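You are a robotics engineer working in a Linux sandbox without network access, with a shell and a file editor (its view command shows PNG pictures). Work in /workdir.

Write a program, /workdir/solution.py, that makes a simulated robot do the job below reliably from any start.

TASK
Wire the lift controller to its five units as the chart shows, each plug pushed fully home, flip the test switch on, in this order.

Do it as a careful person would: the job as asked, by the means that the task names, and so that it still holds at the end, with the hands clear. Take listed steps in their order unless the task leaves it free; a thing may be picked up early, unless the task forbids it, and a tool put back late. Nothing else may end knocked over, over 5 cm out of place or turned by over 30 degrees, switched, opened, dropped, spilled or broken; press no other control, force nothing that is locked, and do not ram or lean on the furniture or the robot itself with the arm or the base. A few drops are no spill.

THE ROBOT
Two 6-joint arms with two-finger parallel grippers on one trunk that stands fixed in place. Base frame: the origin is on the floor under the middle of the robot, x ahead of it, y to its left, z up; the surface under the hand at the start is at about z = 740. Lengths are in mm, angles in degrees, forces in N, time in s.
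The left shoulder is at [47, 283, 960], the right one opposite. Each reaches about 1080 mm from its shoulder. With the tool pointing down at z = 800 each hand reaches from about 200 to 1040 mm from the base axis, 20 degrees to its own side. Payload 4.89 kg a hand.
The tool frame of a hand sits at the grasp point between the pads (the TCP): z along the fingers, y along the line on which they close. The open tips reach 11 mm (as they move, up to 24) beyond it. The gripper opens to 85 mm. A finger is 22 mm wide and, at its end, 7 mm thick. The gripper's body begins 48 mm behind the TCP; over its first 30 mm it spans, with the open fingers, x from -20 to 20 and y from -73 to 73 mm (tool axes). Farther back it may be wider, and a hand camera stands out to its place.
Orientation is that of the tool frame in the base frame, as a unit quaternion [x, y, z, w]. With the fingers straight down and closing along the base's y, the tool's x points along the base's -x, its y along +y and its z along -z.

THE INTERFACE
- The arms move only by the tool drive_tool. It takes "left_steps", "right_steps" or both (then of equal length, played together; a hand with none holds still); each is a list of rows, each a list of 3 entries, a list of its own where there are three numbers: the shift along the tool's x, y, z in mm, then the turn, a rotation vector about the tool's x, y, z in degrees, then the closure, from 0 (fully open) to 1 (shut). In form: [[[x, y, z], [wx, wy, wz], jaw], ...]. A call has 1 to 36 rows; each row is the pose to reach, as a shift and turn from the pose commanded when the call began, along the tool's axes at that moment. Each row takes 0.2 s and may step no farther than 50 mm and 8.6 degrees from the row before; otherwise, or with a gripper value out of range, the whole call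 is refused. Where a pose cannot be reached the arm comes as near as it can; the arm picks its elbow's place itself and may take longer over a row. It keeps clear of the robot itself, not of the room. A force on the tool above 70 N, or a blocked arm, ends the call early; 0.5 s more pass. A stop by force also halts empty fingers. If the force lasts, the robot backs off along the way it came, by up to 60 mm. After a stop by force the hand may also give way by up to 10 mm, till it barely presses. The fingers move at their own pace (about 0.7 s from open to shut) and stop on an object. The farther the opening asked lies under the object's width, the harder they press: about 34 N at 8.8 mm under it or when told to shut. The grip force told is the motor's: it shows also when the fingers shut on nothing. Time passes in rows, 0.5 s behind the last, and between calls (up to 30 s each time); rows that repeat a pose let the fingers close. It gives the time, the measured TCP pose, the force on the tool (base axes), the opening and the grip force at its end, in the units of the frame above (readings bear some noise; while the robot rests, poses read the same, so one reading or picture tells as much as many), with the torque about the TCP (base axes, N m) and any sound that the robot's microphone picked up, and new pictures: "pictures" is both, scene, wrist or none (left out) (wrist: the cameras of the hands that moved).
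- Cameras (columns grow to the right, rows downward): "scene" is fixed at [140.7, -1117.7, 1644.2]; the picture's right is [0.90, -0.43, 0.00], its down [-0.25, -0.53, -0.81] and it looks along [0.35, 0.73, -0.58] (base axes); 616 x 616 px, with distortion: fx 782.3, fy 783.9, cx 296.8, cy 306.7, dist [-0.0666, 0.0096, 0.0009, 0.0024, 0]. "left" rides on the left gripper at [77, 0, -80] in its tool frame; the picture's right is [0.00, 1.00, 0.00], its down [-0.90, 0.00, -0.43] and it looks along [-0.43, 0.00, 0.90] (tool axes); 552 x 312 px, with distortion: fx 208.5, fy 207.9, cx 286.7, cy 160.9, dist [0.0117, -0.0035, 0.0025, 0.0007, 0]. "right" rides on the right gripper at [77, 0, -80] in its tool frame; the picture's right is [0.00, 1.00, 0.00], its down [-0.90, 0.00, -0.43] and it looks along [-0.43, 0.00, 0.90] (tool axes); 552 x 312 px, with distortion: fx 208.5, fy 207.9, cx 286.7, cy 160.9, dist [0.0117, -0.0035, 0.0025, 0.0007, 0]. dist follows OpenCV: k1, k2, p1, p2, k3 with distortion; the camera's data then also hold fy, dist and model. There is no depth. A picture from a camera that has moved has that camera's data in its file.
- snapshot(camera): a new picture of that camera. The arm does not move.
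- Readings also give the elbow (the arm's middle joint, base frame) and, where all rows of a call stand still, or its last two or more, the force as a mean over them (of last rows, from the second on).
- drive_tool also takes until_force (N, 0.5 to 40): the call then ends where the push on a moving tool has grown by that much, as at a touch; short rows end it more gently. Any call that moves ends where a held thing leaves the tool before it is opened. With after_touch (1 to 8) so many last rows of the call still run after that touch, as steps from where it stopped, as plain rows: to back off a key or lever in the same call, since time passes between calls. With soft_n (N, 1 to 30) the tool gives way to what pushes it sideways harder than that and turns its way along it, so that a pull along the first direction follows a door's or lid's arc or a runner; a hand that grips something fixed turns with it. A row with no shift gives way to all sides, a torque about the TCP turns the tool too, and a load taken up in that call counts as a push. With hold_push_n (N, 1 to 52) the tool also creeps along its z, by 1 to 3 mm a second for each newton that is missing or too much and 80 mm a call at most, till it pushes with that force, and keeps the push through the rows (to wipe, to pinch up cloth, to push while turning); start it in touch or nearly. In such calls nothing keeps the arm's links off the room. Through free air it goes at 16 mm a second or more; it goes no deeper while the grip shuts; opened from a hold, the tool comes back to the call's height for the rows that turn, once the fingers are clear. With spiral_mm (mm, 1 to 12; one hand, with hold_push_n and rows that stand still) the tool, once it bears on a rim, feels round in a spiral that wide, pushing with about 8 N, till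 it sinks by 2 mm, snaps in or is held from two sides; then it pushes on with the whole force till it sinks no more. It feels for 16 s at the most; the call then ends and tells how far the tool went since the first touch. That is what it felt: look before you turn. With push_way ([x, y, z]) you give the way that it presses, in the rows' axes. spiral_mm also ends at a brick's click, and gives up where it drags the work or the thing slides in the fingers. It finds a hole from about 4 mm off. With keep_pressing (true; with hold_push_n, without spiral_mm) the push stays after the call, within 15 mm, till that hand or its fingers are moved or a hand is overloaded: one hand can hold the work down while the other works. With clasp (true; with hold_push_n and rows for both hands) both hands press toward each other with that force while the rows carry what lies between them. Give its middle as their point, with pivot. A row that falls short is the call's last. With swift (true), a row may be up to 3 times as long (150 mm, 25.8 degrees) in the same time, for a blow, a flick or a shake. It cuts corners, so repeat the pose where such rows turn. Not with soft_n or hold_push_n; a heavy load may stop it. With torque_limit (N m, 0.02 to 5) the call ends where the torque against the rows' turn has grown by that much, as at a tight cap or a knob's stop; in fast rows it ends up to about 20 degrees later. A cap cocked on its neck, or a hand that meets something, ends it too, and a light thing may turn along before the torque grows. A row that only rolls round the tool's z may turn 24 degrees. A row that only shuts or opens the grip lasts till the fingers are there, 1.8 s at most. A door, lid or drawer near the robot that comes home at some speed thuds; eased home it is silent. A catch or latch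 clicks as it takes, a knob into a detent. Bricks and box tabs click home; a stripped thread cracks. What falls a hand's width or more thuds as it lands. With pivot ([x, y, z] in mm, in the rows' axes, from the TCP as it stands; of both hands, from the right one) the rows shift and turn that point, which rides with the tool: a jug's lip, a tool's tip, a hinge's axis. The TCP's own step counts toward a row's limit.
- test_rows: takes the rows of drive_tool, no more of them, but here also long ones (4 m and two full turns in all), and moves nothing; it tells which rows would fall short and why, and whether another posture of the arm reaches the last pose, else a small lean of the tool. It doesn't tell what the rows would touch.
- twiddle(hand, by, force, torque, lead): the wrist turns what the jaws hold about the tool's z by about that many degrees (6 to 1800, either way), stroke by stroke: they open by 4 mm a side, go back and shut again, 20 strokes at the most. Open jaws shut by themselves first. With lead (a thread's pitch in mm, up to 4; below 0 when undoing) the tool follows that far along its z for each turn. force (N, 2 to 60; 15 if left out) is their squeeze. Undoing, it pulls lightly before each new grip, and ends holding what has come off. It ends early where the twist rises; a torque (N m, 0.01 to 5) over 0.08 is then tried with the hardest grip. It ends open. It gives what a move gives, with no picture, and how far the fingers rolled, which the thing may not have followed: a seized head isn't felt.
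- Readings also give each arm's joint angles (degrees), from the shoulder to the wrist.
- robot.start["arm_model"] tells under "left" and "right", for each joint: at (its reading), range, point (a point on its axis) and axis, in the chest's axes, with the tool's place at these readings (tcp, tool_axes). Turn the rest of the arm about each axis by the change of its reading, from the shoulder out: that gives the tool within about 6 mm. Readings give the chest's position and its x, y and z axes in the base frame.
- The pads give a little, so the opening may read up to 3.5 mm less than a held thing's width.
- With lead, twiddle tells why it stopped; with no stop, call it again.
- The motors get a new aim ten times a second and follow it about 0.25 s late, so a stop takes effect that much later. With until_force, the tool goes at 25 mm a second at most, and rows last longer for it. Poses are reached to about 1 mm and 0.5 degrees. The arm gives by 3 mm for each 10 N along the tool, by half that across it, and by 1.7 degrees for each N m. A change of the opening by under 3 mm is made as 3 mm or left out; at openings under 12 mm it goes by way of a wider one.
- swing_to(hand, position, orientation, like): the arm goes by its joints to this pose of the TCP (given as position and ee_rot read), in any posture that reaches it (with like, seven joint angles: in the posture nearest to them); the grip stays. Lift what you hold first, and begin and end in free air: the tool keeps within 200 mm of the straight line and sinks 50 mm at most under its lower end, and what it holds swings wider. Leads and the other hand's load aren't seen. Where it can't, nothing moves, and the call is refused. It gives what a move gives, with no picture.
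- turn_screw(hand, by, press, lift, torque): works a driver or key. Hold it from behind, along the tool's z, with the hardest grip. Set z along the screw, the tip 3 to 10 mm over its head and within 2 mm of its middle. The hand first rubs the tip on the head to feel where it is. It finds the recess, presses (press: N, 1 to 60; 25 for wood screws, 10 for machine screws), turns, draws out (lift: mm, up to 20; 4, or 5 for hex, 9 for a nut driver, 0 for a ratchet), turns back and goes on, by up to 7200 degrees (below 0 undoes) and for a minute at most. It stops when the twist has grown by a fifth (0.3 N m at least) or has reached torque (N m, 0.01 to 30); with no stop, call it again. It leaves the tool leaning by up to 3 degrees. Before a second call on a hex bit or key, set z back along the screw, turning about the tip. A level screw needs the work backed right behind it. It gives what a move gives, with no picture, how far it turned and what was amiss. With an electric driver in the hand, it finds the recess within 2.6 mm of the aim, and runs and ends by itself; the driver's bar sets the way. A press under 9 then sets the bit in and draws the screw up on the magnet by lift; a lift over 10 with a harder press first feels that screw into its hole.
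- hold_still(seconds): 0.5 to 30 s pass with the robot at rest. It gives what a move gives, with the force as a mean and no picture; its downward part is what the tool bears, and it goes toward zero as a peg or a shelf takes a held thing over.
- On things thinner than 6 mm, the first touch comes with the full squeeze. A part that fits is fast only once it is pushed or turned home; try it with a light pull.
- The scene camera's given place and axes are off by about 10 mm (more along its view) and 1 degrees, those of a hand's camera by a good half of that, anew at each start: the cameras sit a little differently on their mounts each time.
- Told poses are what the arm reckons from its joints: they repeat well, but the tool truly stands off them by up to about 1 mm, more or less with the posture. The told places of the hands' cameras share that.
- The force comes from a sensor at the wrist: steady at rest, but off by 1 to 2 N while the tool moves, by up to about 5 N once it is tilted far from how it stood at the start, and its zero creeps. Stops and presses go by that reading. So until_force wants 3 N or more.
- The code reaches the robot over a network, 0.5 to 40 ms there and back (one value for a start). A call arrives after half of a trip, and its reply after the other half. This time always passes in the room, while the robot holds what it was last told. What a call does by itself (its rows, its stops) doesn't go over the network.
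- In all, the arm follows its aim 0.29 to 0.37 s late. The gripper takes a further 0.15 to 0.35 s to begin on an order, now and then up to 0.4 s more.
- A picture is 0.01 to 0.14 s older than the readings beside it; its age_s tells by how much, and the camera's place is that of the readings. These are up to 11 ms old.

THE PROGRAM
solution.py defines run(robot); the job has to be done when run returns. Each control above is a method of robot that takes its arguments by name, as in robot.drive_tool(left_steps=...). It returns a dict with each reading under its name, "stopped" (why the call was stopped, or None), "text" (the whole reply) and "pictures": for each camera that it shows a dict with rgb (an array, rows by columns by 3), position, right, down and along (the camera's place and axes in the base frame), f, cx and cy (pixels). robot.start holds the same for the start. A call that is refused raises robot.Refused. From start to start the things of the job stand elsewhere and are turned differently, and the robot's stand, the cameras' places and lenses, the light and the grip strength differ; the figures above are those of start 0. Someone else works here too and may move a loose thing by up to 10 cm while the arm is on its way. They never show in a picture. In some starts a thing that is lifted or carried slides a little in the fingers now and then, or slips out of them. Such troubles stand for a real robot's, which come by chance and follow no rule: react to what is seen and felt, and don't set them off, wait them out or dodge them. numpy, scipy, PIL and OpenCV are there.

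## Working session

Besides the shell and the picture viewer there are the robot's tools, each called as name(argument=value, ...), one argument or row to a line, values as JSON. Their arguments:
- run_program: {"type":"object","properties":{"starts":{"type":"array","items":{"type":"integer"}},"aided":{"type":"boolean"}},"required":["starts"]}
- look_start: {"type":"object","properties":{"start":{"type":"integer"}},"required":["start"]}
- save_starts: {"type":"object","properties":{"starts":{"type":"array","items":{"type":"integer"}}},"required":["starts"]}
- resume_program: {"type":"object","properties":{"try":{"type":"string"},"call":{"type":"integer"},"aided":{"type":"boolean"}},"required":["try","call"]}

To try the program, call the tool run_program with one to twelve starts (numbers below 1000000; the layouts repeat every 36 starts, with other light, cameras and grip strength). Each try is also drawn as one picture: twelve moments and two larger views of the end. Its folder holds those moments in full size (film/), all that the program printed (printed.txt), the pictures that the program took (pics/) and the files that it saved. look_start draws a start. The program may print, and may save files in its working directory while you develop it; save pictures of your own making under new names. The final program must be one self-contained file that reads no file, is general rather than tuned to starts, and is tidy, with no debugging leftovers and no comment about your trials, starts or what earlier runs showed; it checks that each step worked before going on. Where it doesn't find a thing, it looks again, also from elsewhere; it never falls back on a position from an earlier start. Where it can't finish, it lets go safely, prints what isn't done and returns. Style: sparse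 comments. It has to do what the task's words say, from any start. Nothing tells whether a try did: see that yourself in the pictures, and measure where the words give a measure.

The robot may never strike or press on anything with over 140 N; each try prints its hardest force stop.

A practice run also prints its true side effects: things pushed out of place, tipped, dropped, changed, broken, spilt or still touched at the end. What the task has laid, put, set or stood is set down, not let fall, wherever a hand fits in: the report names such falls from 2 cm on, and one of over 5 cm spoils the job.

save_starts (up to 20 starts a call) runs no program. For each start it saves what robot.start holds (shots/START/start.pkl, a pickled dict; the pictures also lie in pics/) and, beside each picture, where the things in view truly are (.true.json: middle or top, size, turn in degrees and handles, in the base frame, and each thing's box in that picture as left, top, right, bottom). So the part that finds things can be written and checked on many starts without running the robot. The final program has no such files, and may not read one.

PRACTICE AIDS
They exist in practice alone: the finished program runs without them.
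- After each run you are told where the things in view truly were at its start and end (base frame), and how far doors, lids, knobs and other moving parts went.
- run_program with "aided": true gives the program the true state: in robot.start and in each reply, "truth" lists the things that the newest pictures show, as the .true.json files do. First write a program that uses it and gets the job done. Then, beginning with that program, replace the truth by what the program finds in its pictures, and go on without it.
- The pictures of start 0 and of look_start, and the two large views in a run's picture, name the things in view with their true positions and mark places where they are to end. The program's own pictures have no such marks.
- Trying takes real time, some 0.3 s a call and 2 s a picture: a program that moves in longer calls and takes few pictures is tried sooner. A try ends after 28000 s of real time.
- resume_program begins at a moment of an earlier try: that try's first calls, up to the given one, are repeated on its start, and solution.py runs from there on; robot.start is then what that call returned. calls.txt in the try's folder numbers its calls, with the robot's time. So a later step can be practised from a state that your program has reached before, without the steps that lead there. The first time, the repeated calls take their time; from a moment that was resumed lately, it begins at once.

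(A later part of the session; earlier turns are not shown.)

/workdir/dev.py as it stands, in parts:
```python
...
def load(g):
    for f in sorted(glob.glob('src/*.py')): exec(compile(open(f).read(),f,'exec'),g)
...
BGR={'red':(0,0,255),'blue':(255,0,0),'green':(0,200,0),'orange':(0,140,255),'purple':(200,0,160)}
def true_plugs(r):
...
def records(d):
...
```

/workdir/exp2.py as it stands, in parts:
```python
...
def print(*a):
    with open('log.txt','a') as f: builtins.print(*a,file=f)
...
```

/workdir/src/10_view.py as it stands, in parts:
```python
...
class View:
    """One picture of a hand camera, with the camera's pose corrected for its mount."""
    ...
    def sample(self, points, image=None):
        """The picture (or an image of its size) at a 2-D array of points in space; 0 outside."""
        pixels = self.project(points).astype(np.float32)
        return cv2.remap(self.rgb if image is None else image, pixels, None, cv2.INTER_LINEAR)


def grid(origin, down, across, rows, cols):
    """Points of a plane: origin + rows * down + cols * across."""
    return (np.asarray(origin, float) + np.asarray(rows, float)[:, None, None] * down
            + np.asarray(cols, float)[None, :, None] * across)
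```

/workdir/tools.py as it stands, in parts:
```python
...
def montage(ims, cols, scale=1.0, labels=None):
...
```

```bash
cd /workdir && cat src/50_rig.py devhook.py dev.py tools.py; ls exp*; cat exp4.py
```

```text
# ---------------------------------------------------------------- arms

FULL_GAP = 85.2
FINGERS_DOWN = Rotation.from_quat([0, 1, 0, 0])


class Pose:
    """A hand's pose. Level, its camera lies behind `yaw`; pitch leans the fingers ahead, roll leans them left."""

    def __init__(self, position, yaw=0.0, pitch=0.0, roll=0.0):
        self.position = np.array(position, float)
        self.yaw, self.pitch, self.roll = float(yaw), float(pitch), float(roll)
        self.axes = (Rotation.from_euler("ZXY", [yaw, roll, -pitch], degrees=True) * FINGERS_DOWN).as_matrix()

    @classmethod
    def placing(cls, local, point, yaw, pitch=0.0, roll=0.0):
        """The pose that puts a point of the tool frame on a point in space."""
        pose = cls(np.zeros(3), yaw, pitch, roll)
        pose.position = np.asarray(point, float) - pose.axes @ local
        return pose

    def angles(self):
        return np.array([self.yaw, self.pitch, self.roll])

    def shifted(self, by):
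        return Pose(self.position + by, *self.angles())

    def toward(self, other, share):
        return Pose(self.position + share * (other.position - self.position),
                    *(self.angles() + share * (other.angles() - self.angles())))

    def world(self, local):
        return self.position + np.asarray(local) @ self.axes.T

    def local(self, point):
        return (np.asarray(point) - self.position) @ self.axes


def steps_through(poses, stride=48.0, turn=7.5):
    """Evenly spaced poses from the first (left out) through the others."""
    out = []
    for a, b in zip(poses, poses[1:]):
        count = max(np.linalg.norm(b.position - a.position) / stride, np.linalg.norm(b.angles() - a.angles()) / turn)
        count = max(int(np.ceil(count)), 1)
        out += [a.toward(b, k / count) for k in range(1, count + 1)]
    return out


class Reach:
    """Inverse kinematics from the robot's own arm model, to tell which poses an arm can take."""

    def __init__(self, start, side):
        model = start["arm_model"][side]
        used = [k for k, axis in enumerate(model["axis"]) if np.linalg.norm(axis) > 0.5]
        chest = np.array(start["chest axes"], float)
        self.joint_axes = np.array([unit(np.array(model["axis"][k], float)) for k in used]) @ chest
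        self.joint_points = np.array(model["point"], float)[used] @ chest + start["chest position"]
        self.limits = np.array(model["range"], float)[used] - np.array(model["at"], float)[used, None]
        self.tcp = np.array(start[side + "_position"], float)
        self.tool = Rotation.from_quat(start[side + "_ee_rot"]).as_matrix()
        self.yaw = bearing(-self.tool[:, 0])

    def forward(self, joints):
        turn, shift, axes, points = np.eye(3), np.zeros(3), [], []
        for axis, point, angle in zip(self.joint_axes, self.joint_points, joints):
            axes.append(turn @ axis)
            points.append(turn @ point + shift)
            step = cv2.Rodrigues(axis * angle)[0]
            turn, shift = turn @ step, shift + turn @ (point - step @ point)
        return turn @ self.tcp + shift, turn @ self.tool, np.array(axes), np.array(points)

    def margin(self, pose):
        """Degrees to the nearest joint limit at a pose; below 0 out of reach."""
        joints = np.zeros(len(self.joint_axes))
        joints[-1] = np.radians(pose.yaw - self.yaw) * self.joint_axes[-1, 2]
        for _ in range(25):
            tcp, tool, axes, points = self.forward(joints)
            miss = np.concatenate([(pose.position - tcp) / 400, cv2.Rodrigues(pose.axes @ tool.T)[0].ravel()])
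            if np.abs(miss).max() < 1e-3:
                joints = np.degrees(joints)
                return float(min((joints - self.limits[:, 0]).min(), (self.limits[:, 1] - joints).min()))
            slope = np.hstack([np.cross(axes, tcp - points) / 400, axes]).T
            step = np.linalg.solve(slope.T @ slope + 1e-3 * np.eye(len(joints)), slope.T @ miss)
            joints += step / max(1.0, np.abs(step).max() / 0.4)
        return -1.0


class Rig:
    """Both arms: moves to poses in the base frame, readings and pictures."""

    def __init__(self, robot):
        self.robot = robot
        self.reading = robot.start
        self.reach = {s: Reach(robot.start, s) for s in SIDES}
        self.mounts = {s: np.zeros(6) for s in SIDES}
        self.asked_gap = {s: float(robot.start[s + "_finger_gap"]) for s in SIDES}
        self.sounds = []

    def pose(self, side):
        turn = Rotation.from_quat(self.reading[side + "_ee_rot"]) * FINGERS_DOWN.inv()
        yaw, roll, pitch = turn.as_euler("ZXY", degrees=True)
        joints = self.reading[side + "_joint angles"]
        wound = (joints[-1] - joints[0]) * np.sign(self.reach[side].joint_axes[-1, 2])
        return Pose(self.reading[side + "_position"], wound + wrap(yaw - wound), -pitch, roll)

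    def gap(self, side):
        return float(self.reading[side + "_finger_gap"])

    def force(self, side):
        return np.array(self.reading[side + "_wrist_force"], float)

    def view(self, side):
        return View(side, self.robot.snapshot(camera=side)["pictures"][side], self.mounts[side])

    def drive(self, rows, **options):
        """One call; rows are (shift, turn) for each hand. True unless it was stopped."""
        steps = {s + "_steps": [[[float(v) for v in shift], [float(v) for v in turn],
                                 float(np.clip(1 - self.asked_gap[s] / FULL_GAP, 0, 1))] for shift, turn in r]
                 for s, r in rows.items()}
        self.reading = self.robot.drive_tool(**steps, **options)
        self.sounds += [line for line in self.reading["text"].splitlines() if line.startswith("heard")]
        return not self.reading["stopped"]

    def heard(self, sound):
        return any(sound in line for line in self.sounds)

    def move(self, paths, stride=48.0, settle=0, **options):
        """Take each hand through its list of poses. True unless the move was stopped."""
        plans = {s: steps_through([self.pose(s)] + list(p), stride) for s, p in paths.items()}
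        total = max(len(p) for p in plans.values()) + settle
        plans = {s: p + p[-1:] * (total - len(p)) for s, p in plans.items()}
        done = 0
        while done < total:
            rows, count = {}, min(36, total - done)
            for side, plan in plans.items():
                here = self.pose(side)
                rows[side] = [(here.local(p.position), Rotation.from_matrix(here.axes.T @ p.axes).as_rotvec(degrees=True))
                              for p in plan[done:done + count]]
                turns = np.array([np.zeros(3)] + [turn for _, turn in rows[side]])
                jumps = np.nonzero(np.linalg.norm(np.diff(turns, axis=0), axis=1)[1:] > 8.5)[0]
                count = min(count, jumps[0] + 1) if len(jumps) else count
            if not self.drive({s: r[:count] for s, r in rows.items()}, **options):
                return False
            done += count
        return True

    def nudge(self, side, shift, rows=1, hold=0, **options):
        """Shift a hand from its commanded pose, which under load is not the measured one."""
        local = np.asarray(shift, float) @ self.pose(side).axes
        return self.drive({side: [(local * min(k, rows) / rows, np.zeros(3)) for k in range(1, rows + hold + 1)]},
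                          **options)

    def grip(self, side, gap):
        self.asked_gap[side] = gap
        self.nudge(side, np.zeros(3))
        if gap == 0 and self.reading[side + "_grasp_force"] < 15:
            self.nudge(side, np.zeros(3), hold=2)
        return self.gap(side)


import builtins, pickle, time
def dbg(*a):
    with open('log.txt','a') as f: builtins.print(f'[{DEV.n} {DEV.clock:.0f}s]',*[np.round(x,2) if isinstance(x,(np.ndarray,float,np.floating)) else x for x in a],file=f)
def keep(tag,**kw):
    with open('rec.pkl','ab') as f: pickle.dump(dict(kind='note',tag=tag,n=DEV.n,**kw),f)
class DEV:
    n=0; clock=0.0; truth=None
    def __init__(s,robot):
        s.robot=robot; s.start=robot.start; s.Refused=robot.Refused; s.rec('start',{},robot.start); np.set_printoptions(precision=2,suppress=True,linewidth=200)
    def rec(s,name,kw,r):
        d=dict(r)
        if r.get('pictures'):
            d['pictures']={c:dict(p,rgb=cv2.imencode('.png',np.asarray(p['rgb']))[1]) for c,p in r['pictures'].items()}
            DEV.truth=r.get('truth')
        DEV.clock=r.get('clock',DEV.clock)
        with open('rec.pkl','ab') as f: pickle.dump(dict(kind='call',name=name,n=DEV.n,args=kw,reply=d),f)
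        extra=[l[:150] for l in r['text'].split('\n') if not l.startswith(('left_','right_','chest','clock','right joints','left joints','taken'))]
        if extra and not all('changed by as much' in l for l in extra): dbg('   >>',extra)
    def __getattr__(s,name):
        def f(**kw):
            r=getattr(s.robot,name)(**kw)
            if name not in ('snapshot','test_rows'): DEV.n+=1
            s.rec(name,kw,r); return r
        return f
import glob, pickle, json, time, numpy as np, cv2
from tools import montage
np.set_printoptions(precision=2,suppress=True,linewidth=170)
def load(g):
    for f in sorted(glob.glob('src/*.py')): exec(compile(open(f).read(),f,'exec'),g)
def things(r):
    T=r.get('truth',[]); return T['things'] if isinstance(T,dict) else T
BGR={'red':(0,0,255),'blue':(255,0,0),'green':(0,200,0),'orange':(0,140,255),'purple':(200,0,160)}
def true_plugs(r):
    out=[]
    for t in things(r):
        if 'plug' in t['name']:
            c=np.array(t['centre']); col=t['name'].split()[0]; h=None
            for u in things(r):
                if u['name']==col+' lead':
                    C=np.array(u['corners']); e=C[np.argmin(np.linalg.norm(C-c,axis=1))]
                    if 21<np.linalg.norm(e-c)<27: h=(c-e)/np.linalg.norm(c-e)
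            out.append((col,c,h,t.get('tilt')))
    return out
def draw_layout(lay,plugs=(),paths=(),z=2):
    im=np.where(lay.bare[...,None],np.array([200,220,230]),np.array([90,90,90])).astype(float)
    for c,s in lay.shares.items(): im=im*(1-s[...,None])+s[...,None]*np.array(BGR[c])
    im=cv2.resize(im.astype(np.uint8),None,fx=z,fy=z,interpolation=cv2.INTER_LINEAR)
    px=lambda p:tuple(((lay.cells(np.array(p))[::-1]+.5)*z).astype(int).tolist())
    for p in paths:
        for q in p[::2]: cv2.circle(im,px(q),1,(0,0,0),-1)
    for p in plugs: cv2.arrowedLine(im,px(p.at(-11)),px(p.at(45)),(0,0,0),1,cv2.LINE_AA,tipLength=.15)
    return np.ascontiguousarray(im[::-1,::-1])
def records(d):
    out=[]
    with open(d+'/rec.pkl','rb') as f:
        while True:
            try: r=pickle.load(f)
            except EOFError: return out
            if r['kind']=='call':
                for p in (r['reply'].get('pictures') or {}).values(): p['rgb']=cv2.imdecode(p['rgb'],1)
            out.append(r)
def dbg(*a): pass
def keep(*a,**k): pass
import numpy as np, cv2, pickle, json, sys
def montage(ims, cols, scale=1.0, labels=None):
    h=max(i.shape[0] for i in ims); w=max(i.shape[1] for i in ims)
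    rows=(len(ims)+cols-1)//cols
    M=np.zeros((rows*h,cols*w,3),np.uint8)
    for k,i in enumerate(ims):
        i=i.copy()
        if labels: cv2.putText(i,str(labels[k]),(4,16),cv2.FONT_HERSHEY_SIMPLEX,0.55,(255,0,255),2)
        M[(k//cols)*h:(k//cols)*h+i.shape[0],(k%cols)*w:(k%cols)*w+i.shape[1]]=i
    if scale!=1: M=cv2.resize(M,None,fx=scale,fy=scale,interpolation=cv2.INTER_CUBIC if scale>1 else cv2.INTER_AREA)
    return M
def loadpic(path):
    d=json.load(open(path+'.json')); d={k:(np.array(v,float) if isinstance(v,list) else v) for k,v in d.items()}
    d['rgb']=cv2.imread(path+'.png')[:,:,::-1].copy(); return d
def KK(c): return np.array([[c['f'],0,c['cx']],[0,c['fy'],c['cy']],[0,0,1.]])
def RR(c): return np.array([c['right'],c['down'],c['along']]).T
def ray(c,uv):
    n=cv2.undistortPoints(np.array(uv,float).reshape(-1,1,2),KK(c),np.array(c['dist'],float)).reshape(-1,2)
    d=np.c_[n,np.ones(len(n))]@RR(c).T
    return d/np.linalg.norm(d,axis=1)[:,None]
def proj(c,P):
    q=(np.array(P,float).reshape(-1,3)-c['position'])@RR(c)
    return cv2.projectPoints(q,np.zeros(3),np.zeros(3),KK(c),np.array(c['dist'],float))[0].reshape(-1,2)
def tri(obs):
    A=np.zeros((3,3));b=np.zeros(3)
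    for c,uv in obs:
        d=ray(c,uv)[0];M=np.eye(3)-np.outer(d,d);A+=M;b+=M@c['position']
    return np.linalg.solve(A,b)
def ortho(c,o,u,v,w,h,res):
    gu,gv=np.meshgrid(np.arange(int(w/res))*res,np.arange(int(h/res))*res)
    P=np.array(o,float)+gu[...,None]*np.array(u,float)+gv[...,None]*np.array(v,float)
    q=(P.reshape(-1,3)-c['position'])@RR(c)
    x,y=q[:,0]/q[:,2],q[:,1]/q[:,2];k1,k2,p1,p2,k3=c['dist'];r2=x*x+y*y;f=1+k1*r2+k2*r2*r2
    U=c['f']*(x*f+2*p1*x*y+p2*(r2+2*x*x))+c['cx'];V=c['fy']*(y*f+p1*(r2+2*y*y)+2*p2*x*y)+c['cy']
    U[q[:,2]<1]=-9
    return cv2.remap(c['rgb'],U.reshape(gu.shape).astype('f4'),V.reshape(gu.shape).astype('f4'),cv2.INTER_CUBIC)
exp.py
exp2.py
exp3.py
exp4.py
def run(robot):
    robot=DEV(robot); rig=Rig(robot)
    rig.asked_gap['right']=28
    rig.move({'right':[Pose([620,-100,900],0)],'left':[Pose([620,150,940],-90,64.5)]},settle=1)
    dbg(rig.pose('right').position, rig.pose('left').position, rig.pose('left').angles(), rig.reading['left_joint angles'], rig.reach['left'].margin(rig.pose('left')))
    rig.view('left')
    rig.move({'right':[Pose([620,-100,900],90)]},settle=1); rig.view('left')
    dbg(rig.pose('right').angles(),rig.reading['right_joint angles'], rig.reach['right'].margin(rig.pose('right')))
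    rig.move({'right':[Pose([600,-560,800],0)],'left':[Pose([620,250,1000],0,0)]},settle=1)
    for gap in (28,15,6):
        rig.move({'right':[Pose([600,-560,772],0)]}); rig.grip('right',gap)
        rig.move({'right':[Pose([600,-560,758],0)]},stride=2.5,until_force=4); dbg('gap',rig.gap('right'),rig.pose('right').position,rig.force('right'),rig.reading['text'][-60:])
    rig.asked_gap['right']=32
    rig.move({'right':[Pose([600,-560,950],0),Pose([815,-125,950],45),Pose([815,-125,880],45)]},settle=1); rig.view('right')
    rig.move({'right':[Pose([815,-125,855],45)]},stride=5,until_force=5); dbg(rig.pose('right').position)
    dbg('grip',rig.grip('right',0),rig.force('right'),rig.reading['right_torque'])
    for k in range(10):
        rig.drive({'right':[(np.zeros(3),[0,0,5]),(np.zeros(3),[0,0,10])]},torque_limit=1.5)
        dbg(rig.pose('right').angles(),rig.force('right'),rig.reading['right_torque'],rig.gap('right'))
    rig.grip('right',32)
    rig.move({'right':[Pose([815,-125,900],-45),Pose([880,-125,900],0)]},settle=1); rig.view('right')
    rig.asked_gap['right']=85
    rig.move({'right':[Pose([800,-125,1000],0),Pose([740,-90,1010],0,62)]},settle=1); rig.view('right')
```

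View /workdir/start0/pics/000_scene.png

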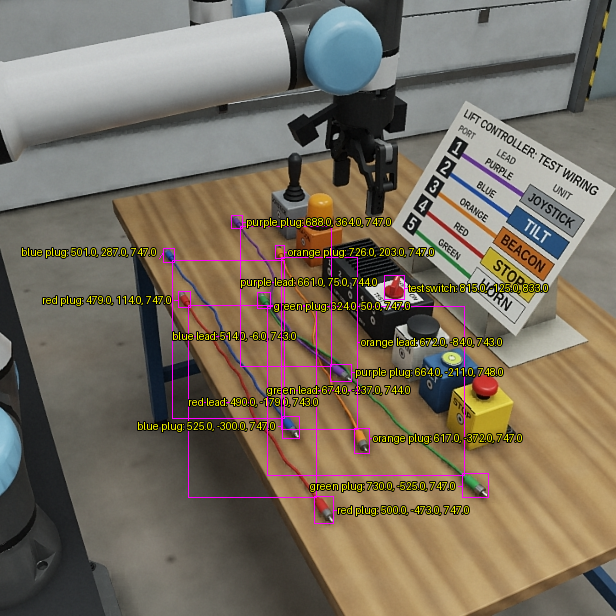

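```bash
cd /workdir && ls shots shots/0 shots/0/pics tmp runs runs/007_start0; cat t7.py; cat exp3.py; python3 -c "
import json
d=json.load(open('shots/0/pics/000_scene.true.json'))
T=d['things'] if isinstance(d,dict) else d
print(d.keys() if isinstance(d,dict) else '')
for t in T: print(json.dumps(t)[:420])
"
```

```text
runs:
003_start0
004_start0
005_start0
006_start0
007_start0
007_start11
007_start24
007_start29
007_start31
007_start51
008_start0

runs/007_start0:
cal.pkl
calls.txt
film
film.png
log.pkl
log.txt
pics
printed.txt
solution.py

shots:
0
1
10
11
12
13
14
16
17
18
19
2
20
21
22
23
24
25
26
27
28
29
3
30
31
32
33
34
35
4
5
51
6
7
8
9

shots/0:
pics
start.pkl

shots/0/pics:
000_left.json
000_left.png
000_left.true.json
000_right.json
000_right.png
000_right.true.json
000_scene.json
000_scene.png
000_scene.true.json

tmp:
a.png
b.png
from dev import *
import sys
load(globals())
R=[r for r in records(sys.argv[1]) if r['kind']=='call' and r['name']=='snapshot']
S,M=pickle.load(open('runs/007_start0/cal.pkl','rb'))
V=[View(s,p,M[s]) for r in R for s,p in r['reply']['pictures'].items()]
ims=[]
for v in V[:2]:
    a=v.sample(grid([620,-100,900],UP,[1,0,0],np.arange(210,-40,-.5),np.arange(-130,130,.5)))
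    a=np.ascontiguousarray((255*(a/255)**.6).astype(np.uint8)[:,:,::-1])
    for k in range(0,520,40):
        for j in range(20,500,40): cv2.circle(a,(k+20,j),1,(0,255,255),-1)
    cv2.drawMarker(a,(260,420),(0,0,255),0,12); ims.append(a)
b=montage([v.rgb[:,:,::-1].astype(np.uint8) for v in V[2:]],3,1040/1656)
cv2.imwrite('tmp/a.png',np.vstack([montage(ims,2),b[:,:1040]])); print(V[0].position, read_chart(V[-1],np.array([188,151,106.])))
def run(robot):
    st = {'r': robot.start}
    L, A = Arm(robot, 'left', st), Arm(robot, 'right', st)
    log=[]
    def both(tl, tr, pics='wrist', jaw=0.0):
        D=[]
        for a,(p,R) in ((L,tl),(A,tr)):
            D.append((a.R.inv().apply(np.array(p,float) - a.p), np.degrees((a.R.inv() * R).as_rotvec())))
        n=int(max(max(np.ceil(np.linalg.norm(d)/48),np.ceil(np.linalg.norm(w)/8.3)) for d,w in D))
        rows=[[[(d*min(k,n)/n).tolist(),(w*min(k,n)/n).tolist(),jaw] for k in range(1,n+2)] for d,w in D]
        r=robot.drive_tool(left_steps=rows[0],right_steps=rows[1],pictures=pics); st['r']=r
        log.append(r)
        with open('log.txt','a') as f: print(r['clock'],r['stopped'],np.round(L.p-tl[0],1),np.round(A.p-tr[0],1),r['left_joint angles'],r['right_joint angles'],file=f)
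    T=robot.start['truth']; T=T['things'] if isinstance(T,dict) else T
    sw=[t for t in T if t['name']=='test switch'][0]['centre']
    X,Y=sw[0]-50,sw[1]+75
    both(([600,220,880],R_down(0,40)),([600,-250,880],R_down(0,40)))
    both(([X-110,Y+260,850],R_down(-45,25)),([X-110,Y-130,850],R_down(-45,25)))
    both(([X-65,Y+250,825],R_down(0,10)),([X-65,Y-90,825],R_down(0,10)))
    both(([X-65,Y+60,825],R_down(0,10)),([X-65,Y-290,825],R_down(0,10)))
    both(([X-110,Y+80,850],R_down(45,25)),([X-110,Y-310,850],R_down(45,25)))
    both(([X-100,Y+230,950],R_down(0,-20)),([X-100,Y-230,950],R_down(0,-20)))
    both(([X-160,Y+170,990],R_down(0,-5)),([X-160,Y-270,990],R_down(0,-5)))
    both(([X-60,Y+330,1000],R_down(0,0)),([X-30,Y-40,1020],R_down(0,45)))
    both(([X-60,Y+330,900],R_down(90,0)),([X+70,Y-75,900],R_down(0,0)))
    pickle.dump([robot.start]+log, open('log.pkl','wb'))
dict_keys(['time_s', 'things'])
{"name": "red lead", "centre": [490.0, -179.0, 743.0], "corners": [[499.0, -449.0, 747.0], [499.0, -449.0, 747.0], [480.0, 90.0, 747.0], [480.0, 90.0, 747.0]], "top_z": 747.0, "box": [188, 305, 316, 497]}
{"name": "red plug", "centre": [479.0, 114.0, 747.0], "size": [15.0, 15.0, 52.0], "yaw": 9.0, "tilt": 90, "foot_top_z": [740.0, 755.0], "box": [178, 291, 190, 307]}
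{"name": "red plug", "centre": [500.0, -473.0, 747.0], "size": [15.0, 15.0, 52.0], "yaw": 5.0, "tilt": 90, "foot_top_z": [740.0, 755.0], "box": [314, 496, 333, 523]}
{"name": "blue lead", "centre": [514.0, -6.0, 743.0], "corners": [[524.0, -276.0, 747.0], [524.0, -276.0, 747.0], [502.0, 263.0, 747.0], [502.0, 263.0, 747.0]], "top_z": 747.0, "box": [172, 260, 284, 418]}
{"name": "blue plug", "centre": [501.0, 287.0, 747.0], "size": [15.0, 15.0, 52.0], "yaw": 11.0, "tilt": 90, "foot_top_z": [740.0, 755.0], "box": [163, 248, 174, 262]}
{"name": "blue plug", "centre": [525.0, -300.0, 747.0], "size": [15.0, 15.0, 52.0], "yaw": 4.0, "tilt": 90, "foot_top_z": [740.0, 755.0], "box": [282, 416, 299, 438]}
{"name": "green lead", "centre": [674.0, -237.0, 744.0], "corners": [[726.0, -502.0, 747.0], [726.0, -502.0, 747.0], [624.0, 27.0, 747.0], [624.0, 27.0, 747.0]], "top_z": 747.0, "box": [267, 306, 464, 475]}
{"name": "green plug", "centre": [624.0, 50.0, 747.0], "size": [15.0, 15.0, 52.0], "yaw": -1.0, "tilt": 90, "foot_top_z": [739.0, 756.0], "box": [257, 292, 270, 308]}
{"name": "green plug", "centre": [730.0, -525.0, 747.0], "size": [15.0, 15.0, 52.0], "yaw": -171.0, "tilt": 90, "foot_top_z": [739.0, 756.0], "box": [462, 473, 488, 497]}
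{"name": "orange lead", "centre": [672.0, -84.0, 743.0], "corners": [[622.0, -348.0, 747.0], [722.0, 180.0, 747.0], [722.0, 180.0, 747.0], [622.0, -348.0, 747.0]], "top_z": 747.0, "box": [281, 257, 357, 429]}
{"name": "orange plug", "centre": [617.0, -372.0, 747.0], "size": [15.0, 15.0, 52.0], "yaw": -4.0, "tilt": 90, "foot_top_z": [740.0, 755.0], "box": [354, 428, 369, 453]}
{"name": "orange plug", "centre": [726.0, 203.0, 747.0], "size": [15.0, 15.0, 52.0], "yaw": -9.0, "tilt": 90, "foot_top_z": [740.0, 755.0], "box": [275, 245, 284, 258]}
{"name": "purple lead", "centre": [661.0, 75.0, 744.0], "corners": [[658.0, -188.0, 747.0], [688.0, 340.0, 747.0], [688.0, 340.0, 747.0], [658.0, -188.0, 747.0]], "top_z": 747.0, "box": [240, 226, 331, 366]}
{"name": "purple plug", "centre": [664.0, -211.0, 748.0], "size": [15.0, 15.0, 52.0], "yaw": -162.0, "tilt": 89, "foot_top_z": [739.0, 756.0], "box": [330, 364, 351, 381]}
{"name": "purple plug", "centre": [688.0, 364.0, 747.0], "size": [15.0, 15.0, 52.0], "yaw": 0.0, "tilt": 90, "foot_top_z": [739.0, 756.0], "box": [231, 215, 242, 228]}
{"name": "test switch", "centre": [815.0, -125.0, 833.0], "handles": [[815.0, -125.0, 840.0]], "moves": "turns", "axis": [0.0, 0.0, -1.0], "pivot": [815.0, -125.0, 822.0], "now": 0.0, "shut_open": [0.0, 90.0], "box": [384, 275, 404, 299]}
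```

```bash
cd /workdir && cat > t8.py <<'EOF'
from dev import *
import os
ims=[]; rows=[]
for k in sorted(int(d) for d in os.listdir('shots')):
    r=pickle.load(open(f'shots/{k}/start.pkl','rb'))
    T=[]
    for c in ('scene','left','right'):
        for t in json.load(open(f'shots/{k}/pics/000_{c}.true.json'))['things']:
            if not any(t['name']==u['name'] and t['centre']==u['centre'] for u in T): T.append(t)
    sw=[t for t in T if t['name']=='test switch'][0]['centre']; X,Y=sw[0]-50,sw[1]+75
    im=np.full((230,640,3),235,np.uint8)
    px=lambda p:(int(320-(p[1]-Y)*.5),int(60-(p[0]-X)*.5))
    for a,h,d in ((345,43,72),(215,36,72),(0,125,106),(-195,30,72),(-285,29,72),(-375,31,72)):
        cv2.rectangle(im,px((X,Y+a+h)),px((X+d,Y+a-h)),(90,90,90),-1)
    cv2.line(im,px((X-315,Y+900)),px((X-315,Y-900)),(0,0,0),1)
    P=true_plugs({'truth':T})
    for col in BGR:
        Q=[p for p in P if p[0]==col]
        if len(Q)==2: cv2.line(im,px(Q[0][1]),px(Q[1][1]),BGR[col],1,cv2.LINE_AA)
        for _,c,h,t in Q:
            if h is None: cv2.circle(im,px(c),5,BGR[col],-1); continue
            cv2.arrowedLine(im,px(c-26*h),px(c+26*h),BGR[col],3,cv2.LINE_AA,tipLength=.3)
            rows.append((k,c[0]-X,c[1]-Y,np.degrees(np.arctan2(h[1],h[0])),c[2],c[0],c[1]))
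    cv2.putText(im,f'{k} X{X:.0f} Y{Y:.0f}',(2,14),0,.5,(0,0,0),1); cv2.rectangle(im,(0,0),(639,229),(0,0,0))
    ims.append(im)
cv2.imwrite('tmp/a.png',montage(ims[:18],3)); cv2.imwrite('tmp/b.png',montage(ims[18:],3))
R=np.array(rows); print(len(R)); print(np.percentile(R[:,1],[0,1,5,25,50,75,90,95,99,100])); print(np.percentile(np.abs(R[:,3]),[0,1,5,25,50,75,95,99,100])); print(R[:,6].min(),R[:,6].max(),R[:,5].min(),R[:,5].max(), R[:,2].min(),R[:,2].max())
EOF
python3 t8.py
```

```text
360
[-308.   -290.82 -280.05 -222.25 -148.5   -82.75  -42.    -29.    -14.18  110.  ]
[  2.39  47.35  72.96  85.24  90.    92.49 104.62 123.58 155.56]
-580.0 517.0 457.0 975.0 -480.0 456.0
```

View /workdir/tmp/a.png

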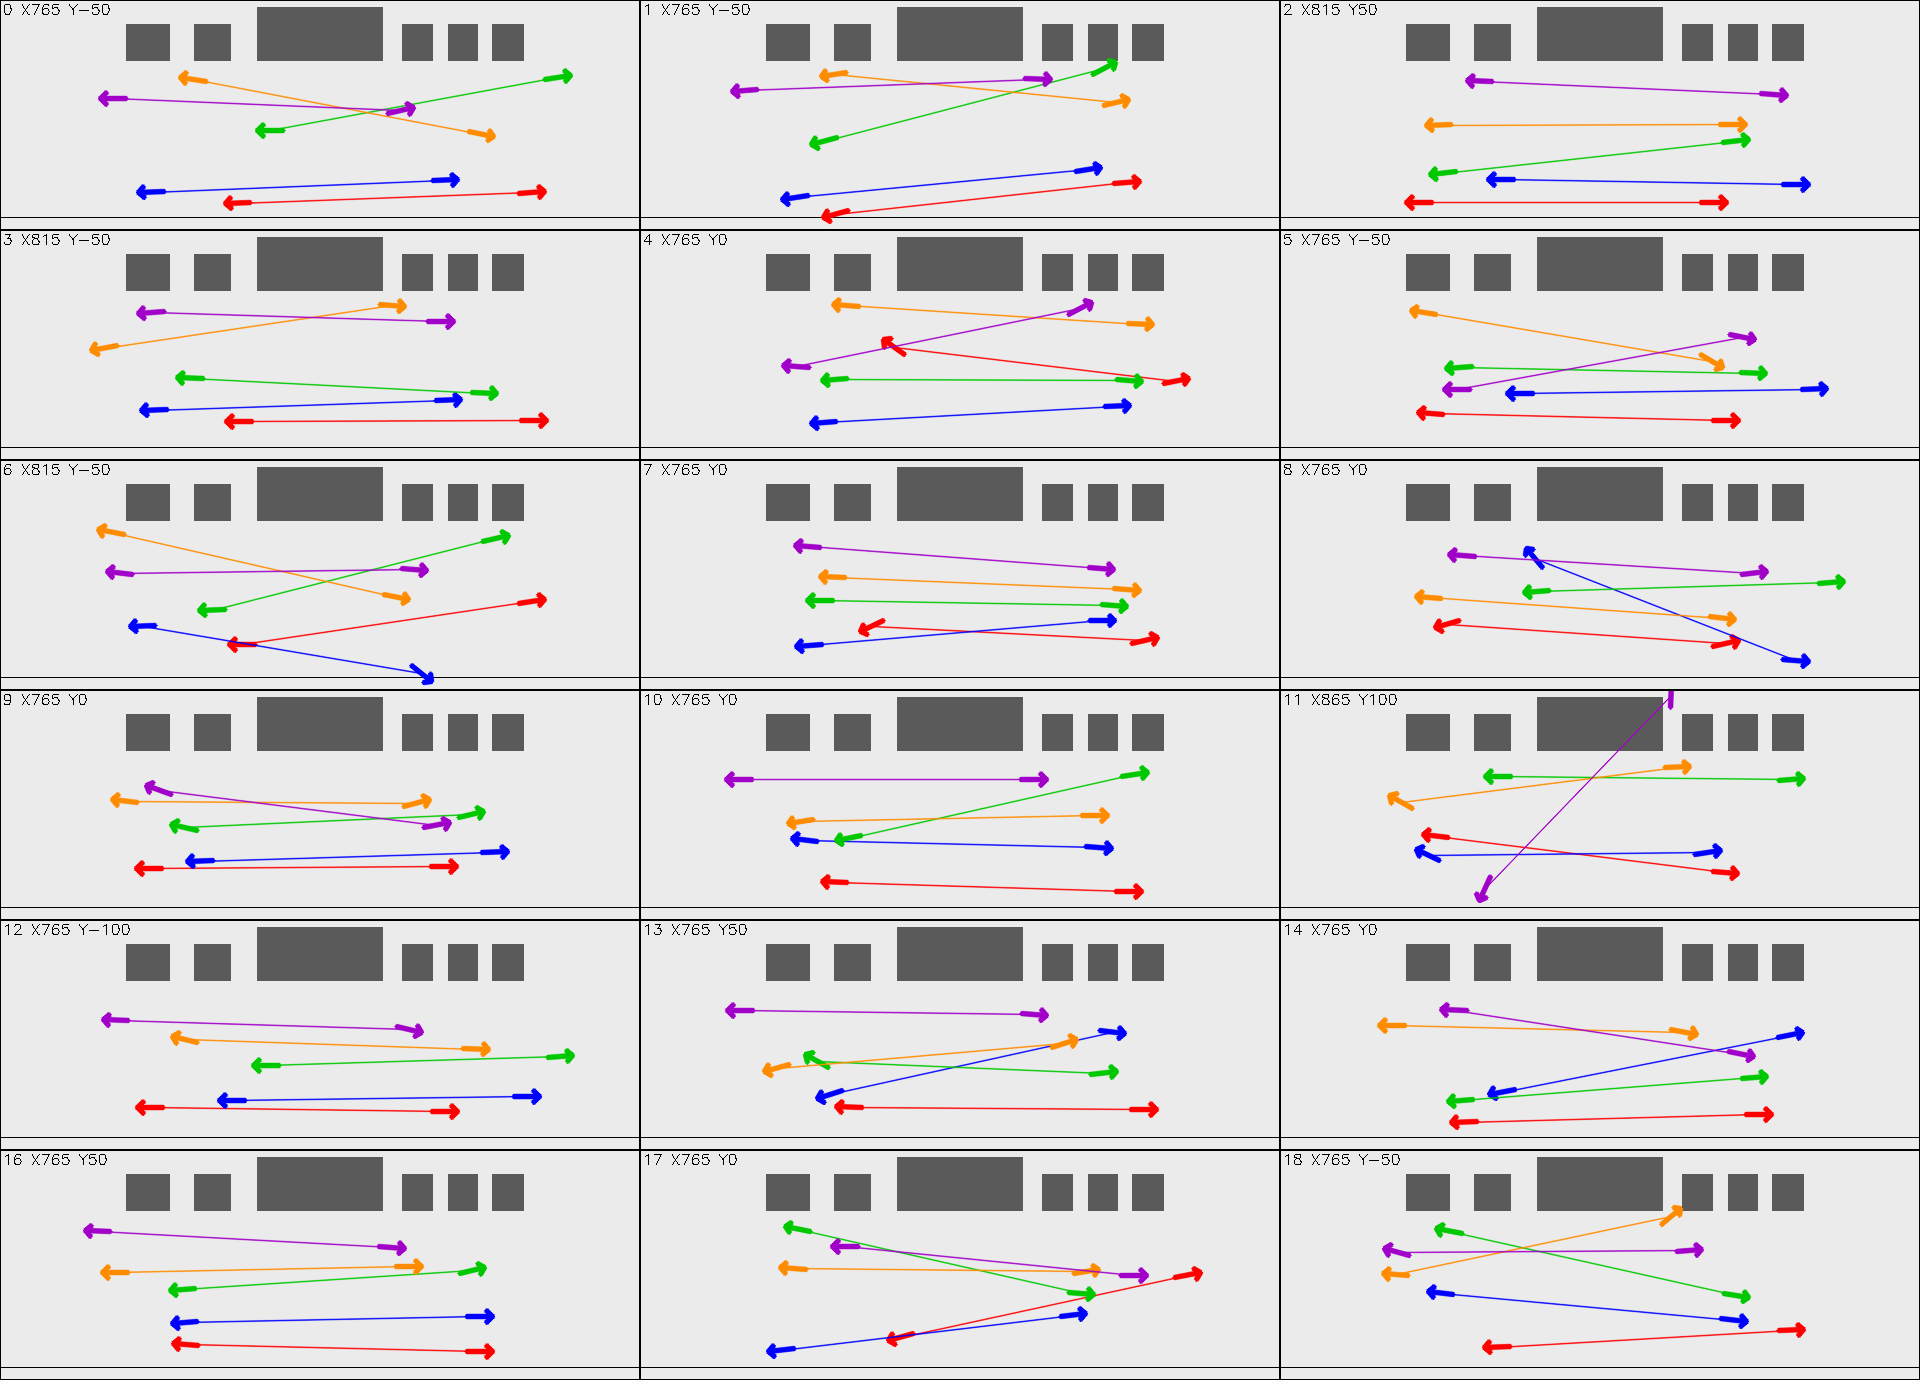

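View /workdir/tmp/b.png

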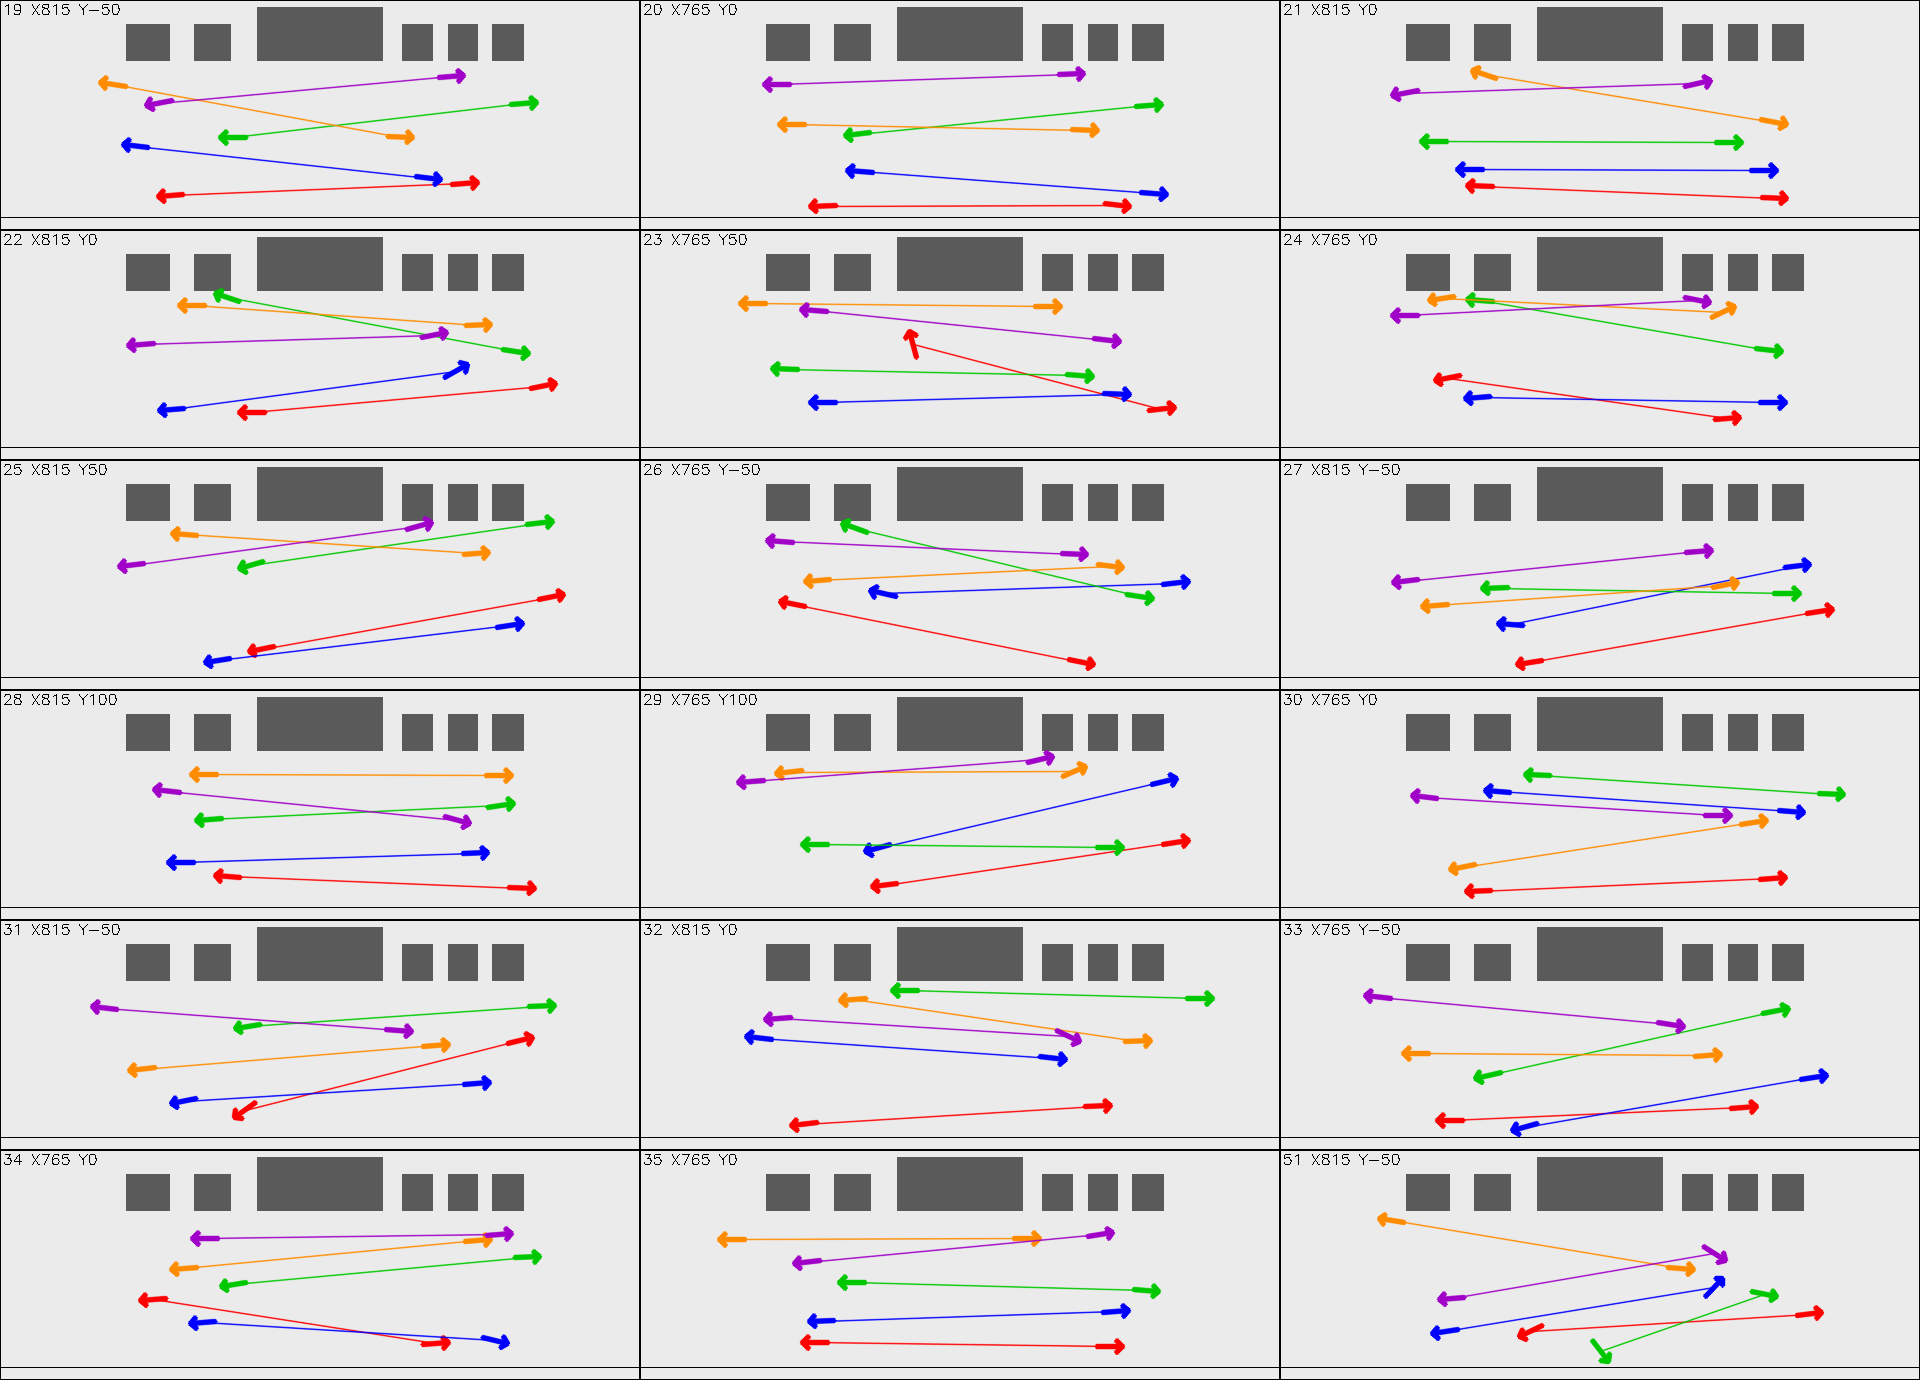

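```bash
cd /workdir && cat > t9.py <<'EOF'
from dev import *
load(globals())
R=[r for r in records('runs/008_start0') if r['kind']=='call' and r['name']=='snapshot']
S,M=pickle.load(open('runs/007_start0/cal.pkl','rb'))
V=[View(s,p,M[s]) for r in R for s,p in r['reply']['pictures'].items()]
L=pickle.load(open('runs/007_start0/log.pkl','rb'))
V=V[2:4]+[View('right',L[k]['pictures']['right'],M['right']) for k in (6,8,9)]
ims=[]
for v in V:
    a=v.sample(grid([815,-125,847],[-1,0,0],[0,-1,0],np.arange(-50,50,.3),np.arange(-50,50,.3)))
    a=np.ascontiguousarray(a.astype(np.uint8)[:,:,::-1]); cv2.drawMarker(a,(167,167),(0,255,0),0,8); ims.append(a); print(v.position)
cv2.imwrite('tmp/a.png',montage(ims,5))
print(L[1]['text']); print([k for k in L[1]])
EOF
python3 t9.py; cat t3.py t4.py | head -80
```

```text
[ 759.13 -175.76  956.42]
[ 803.51 -122.78  978.55]
[ 620.24 -278.38 1050.11]
[ 624.7   -86.88 1024.18]
[ 759.01 -122.98  978.43]
clock: 2.3
left_position: [599.5, 220.6, 880.6]
left_ee_rot: [-0.001, 0.939, -0.001, 0.344]
left_wrist_force: [-1.4, -0.4, -2.0]
left_torque: [0.04, -0.34, 0.03]
left_finger_gap: 85.2
left_grasp_force: 0.2
left_joint angles: [9.4, 22.3, 0.0, 131.5, 193.6, 96.0, 7.4]
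left_elbow: [218.1, 386.9, 1352.9]
right_position: [600.0, -249.7, 880.0]
right_ee_rot: [0.001, 0.939, -0.001, 0.343]
right_wrist_force: [0.7, -0.8, 1.0]
right_torque: [0.03, 0.15, 0.05]
right_finger_gap: 85.2
right_grasp_force: 0.1
right_joint angles: [5.4, 21.4, 0.0, 133.4, 194.8, 93.7, 4.2]
right_elbow: [213.9, -398.0, 1355.8]
left joints allow a turn about the tool's z of: [180.0, -160.0]
right joints allow a turn about the tool's z of: [170.0, -180.0]
chest position: [0.1, -0.1, 960.0]
chest axes: [[1.0, 0.0, 0.0001], [0.0, 1.0, 0.0], [-0.0001, 0.0, 1.0]]
['stopped', 'text', 'clock', 'left_position', 'left_ee_rot', 'left_wrist_force', 'left_torque', 'left_finger_gap', 'left_grasp_force', 'left_joint angles', 'left_elbow', 'right_position', 'right_ee_rot', 'right_wrist_force', 'right_torque', 'right_finger_gap', 'right_grasp_force', 'right_joint angles', 'right_elbow', "left joints allow a turn about the tool's z of", "right joints allow a turn about the tool's z of", 'chest position', 'chest axes', 'truth', 'pictures']
from dev import *
load(globals())
d='runs/007_start24'
L=pickle.load(open(d+'/log.pkl','rb')); S,M=pickle.load(open(d+'/cal.pkl','rb'))
X,Y=765,0
def V(k,s): return View(s,L[k]['pictures'][s],M[s])
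ys=np.arange(420,-440,-0.5)
def face(v,x): return v.sample(grid([x,Y,0],UP,[0,1,0],np.arange(930,730,-.5),ys))
a=np.where((ys>-120)[None,:,None],face(V(1,'left'),X),face(V(1,'right'),X))
def ticks(a,v0):
    a=np.ascontiguousarray(a[:,:,::-1].astype(np.uint8))
    for y in range(-400,401,50):
        c=int((420-y)*2); cv2.line(a,(c,0),(c,a.shape[0]),(255,255,0),1) if y%100==0 else None; cv2.putText(a,str(y),(c,12),0,.45,(255,0,255),1)
    for r in range(40,a.shape[0],40): cv2.line(a,(0,r),(12,r),(255,255,0)); cv2.line(a,(1700,r),(1720,r),(255,255,0)); cv2.putText(a,str(v0-r//2),(12,r+4),0,.45,(255,0,255),1)
    return a
def top(v): return v.sample(grid([X,Y,821],[1,0,0],[0,1,0],np.arange(130,-20,-.5),ys))
b=np.where((ys>30)[None,:,None],top(V(8,'left')),top(V(9,'right')))
v=V(9,'left'); c=v.sample(grid([0,345,0],UP,[1,0,0],np.arange(930,730,-1),np.arange(720,900,1.)))
v=V(9,'right'); k=v.sample(grid([815,-75,828],[1,0,0],[0,1,0],np.arange(40,-40,-.2),np.arange(40,-40,-.2)))
v=V(3,'right'); k2=v.sample(grid([815,-75,828],UP,[0,1,0],np.arange(40,-40,-.2),np.arange(40,-40,-.2)))
v=V(1,'left'); k3=v.sample(grid([815,-75,828],UP,[0,1,0],np.arange(40,-40,-.2),np.arange(40,-40,-.2)))
v=V(8,'right'); k4=v.sample(grid([815,-75,828],[1,0,0],[0,1,0],np.arange(40,-40,-.2),np.arange(40,-40,-.2)))
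low=np.zeros((400,1720,3),np.uint8); low[:,:400]=k[:,:,::-1]; low[:,400:800]=k4[:,:,::-1]; low[:,800:1200]=k3[:,:,::-1]; low[:,1200:1560]=cv2.resize(c,None,fx=2,fy=2)[:,:,::-1]
cv2.imwrite('tmp/a.png',cv2.resize(np.vstack([ticks(a,930),ticks(b,130),low]),None,fx=.85,fy=.85,interpolation=cv2.INTER_AREA))
print(V(1,'left').position,V(1,'right').position,V(9,'right').position,V(8,'right').position,V(9,'left').position)
from dev import *
load(globals())
ims=[]
for d in sorted(glob.glob('runs/007*')):
    L=pickle.load(open(d+'/log.pkl','rb')); S,M=pickle.load(open(d+'/cal.pkl','rb'))
    def V(k,s): return View(s,L[k]['pictures'][s],M[s])
    P=Panel(S); wood={s:wood_colour(V(7,s),P) for s in SIDES}
    vs=[V(k,s) for k in range(1,6) for s in SIDES]
    st=Station(S,vs,wood); print(d,list(st.units))
    cs=np.array([st.face_colour(s,vs,wood) for s in st.units.values()]); b=np.log(cs.max(1)+6); print('  ',chroma(cs,wood['left']).ravel(), b-b.mean())
    t=time.time(); print('  ',read_chart(V(8,'right'),wood['right']),time.time()-t)
    ims.append(V(8,'right').rgb[:,:,::-1].astype(np.uint8))
cv2.imwrite('tmp/a.png',montage(ims,3,.8))
```

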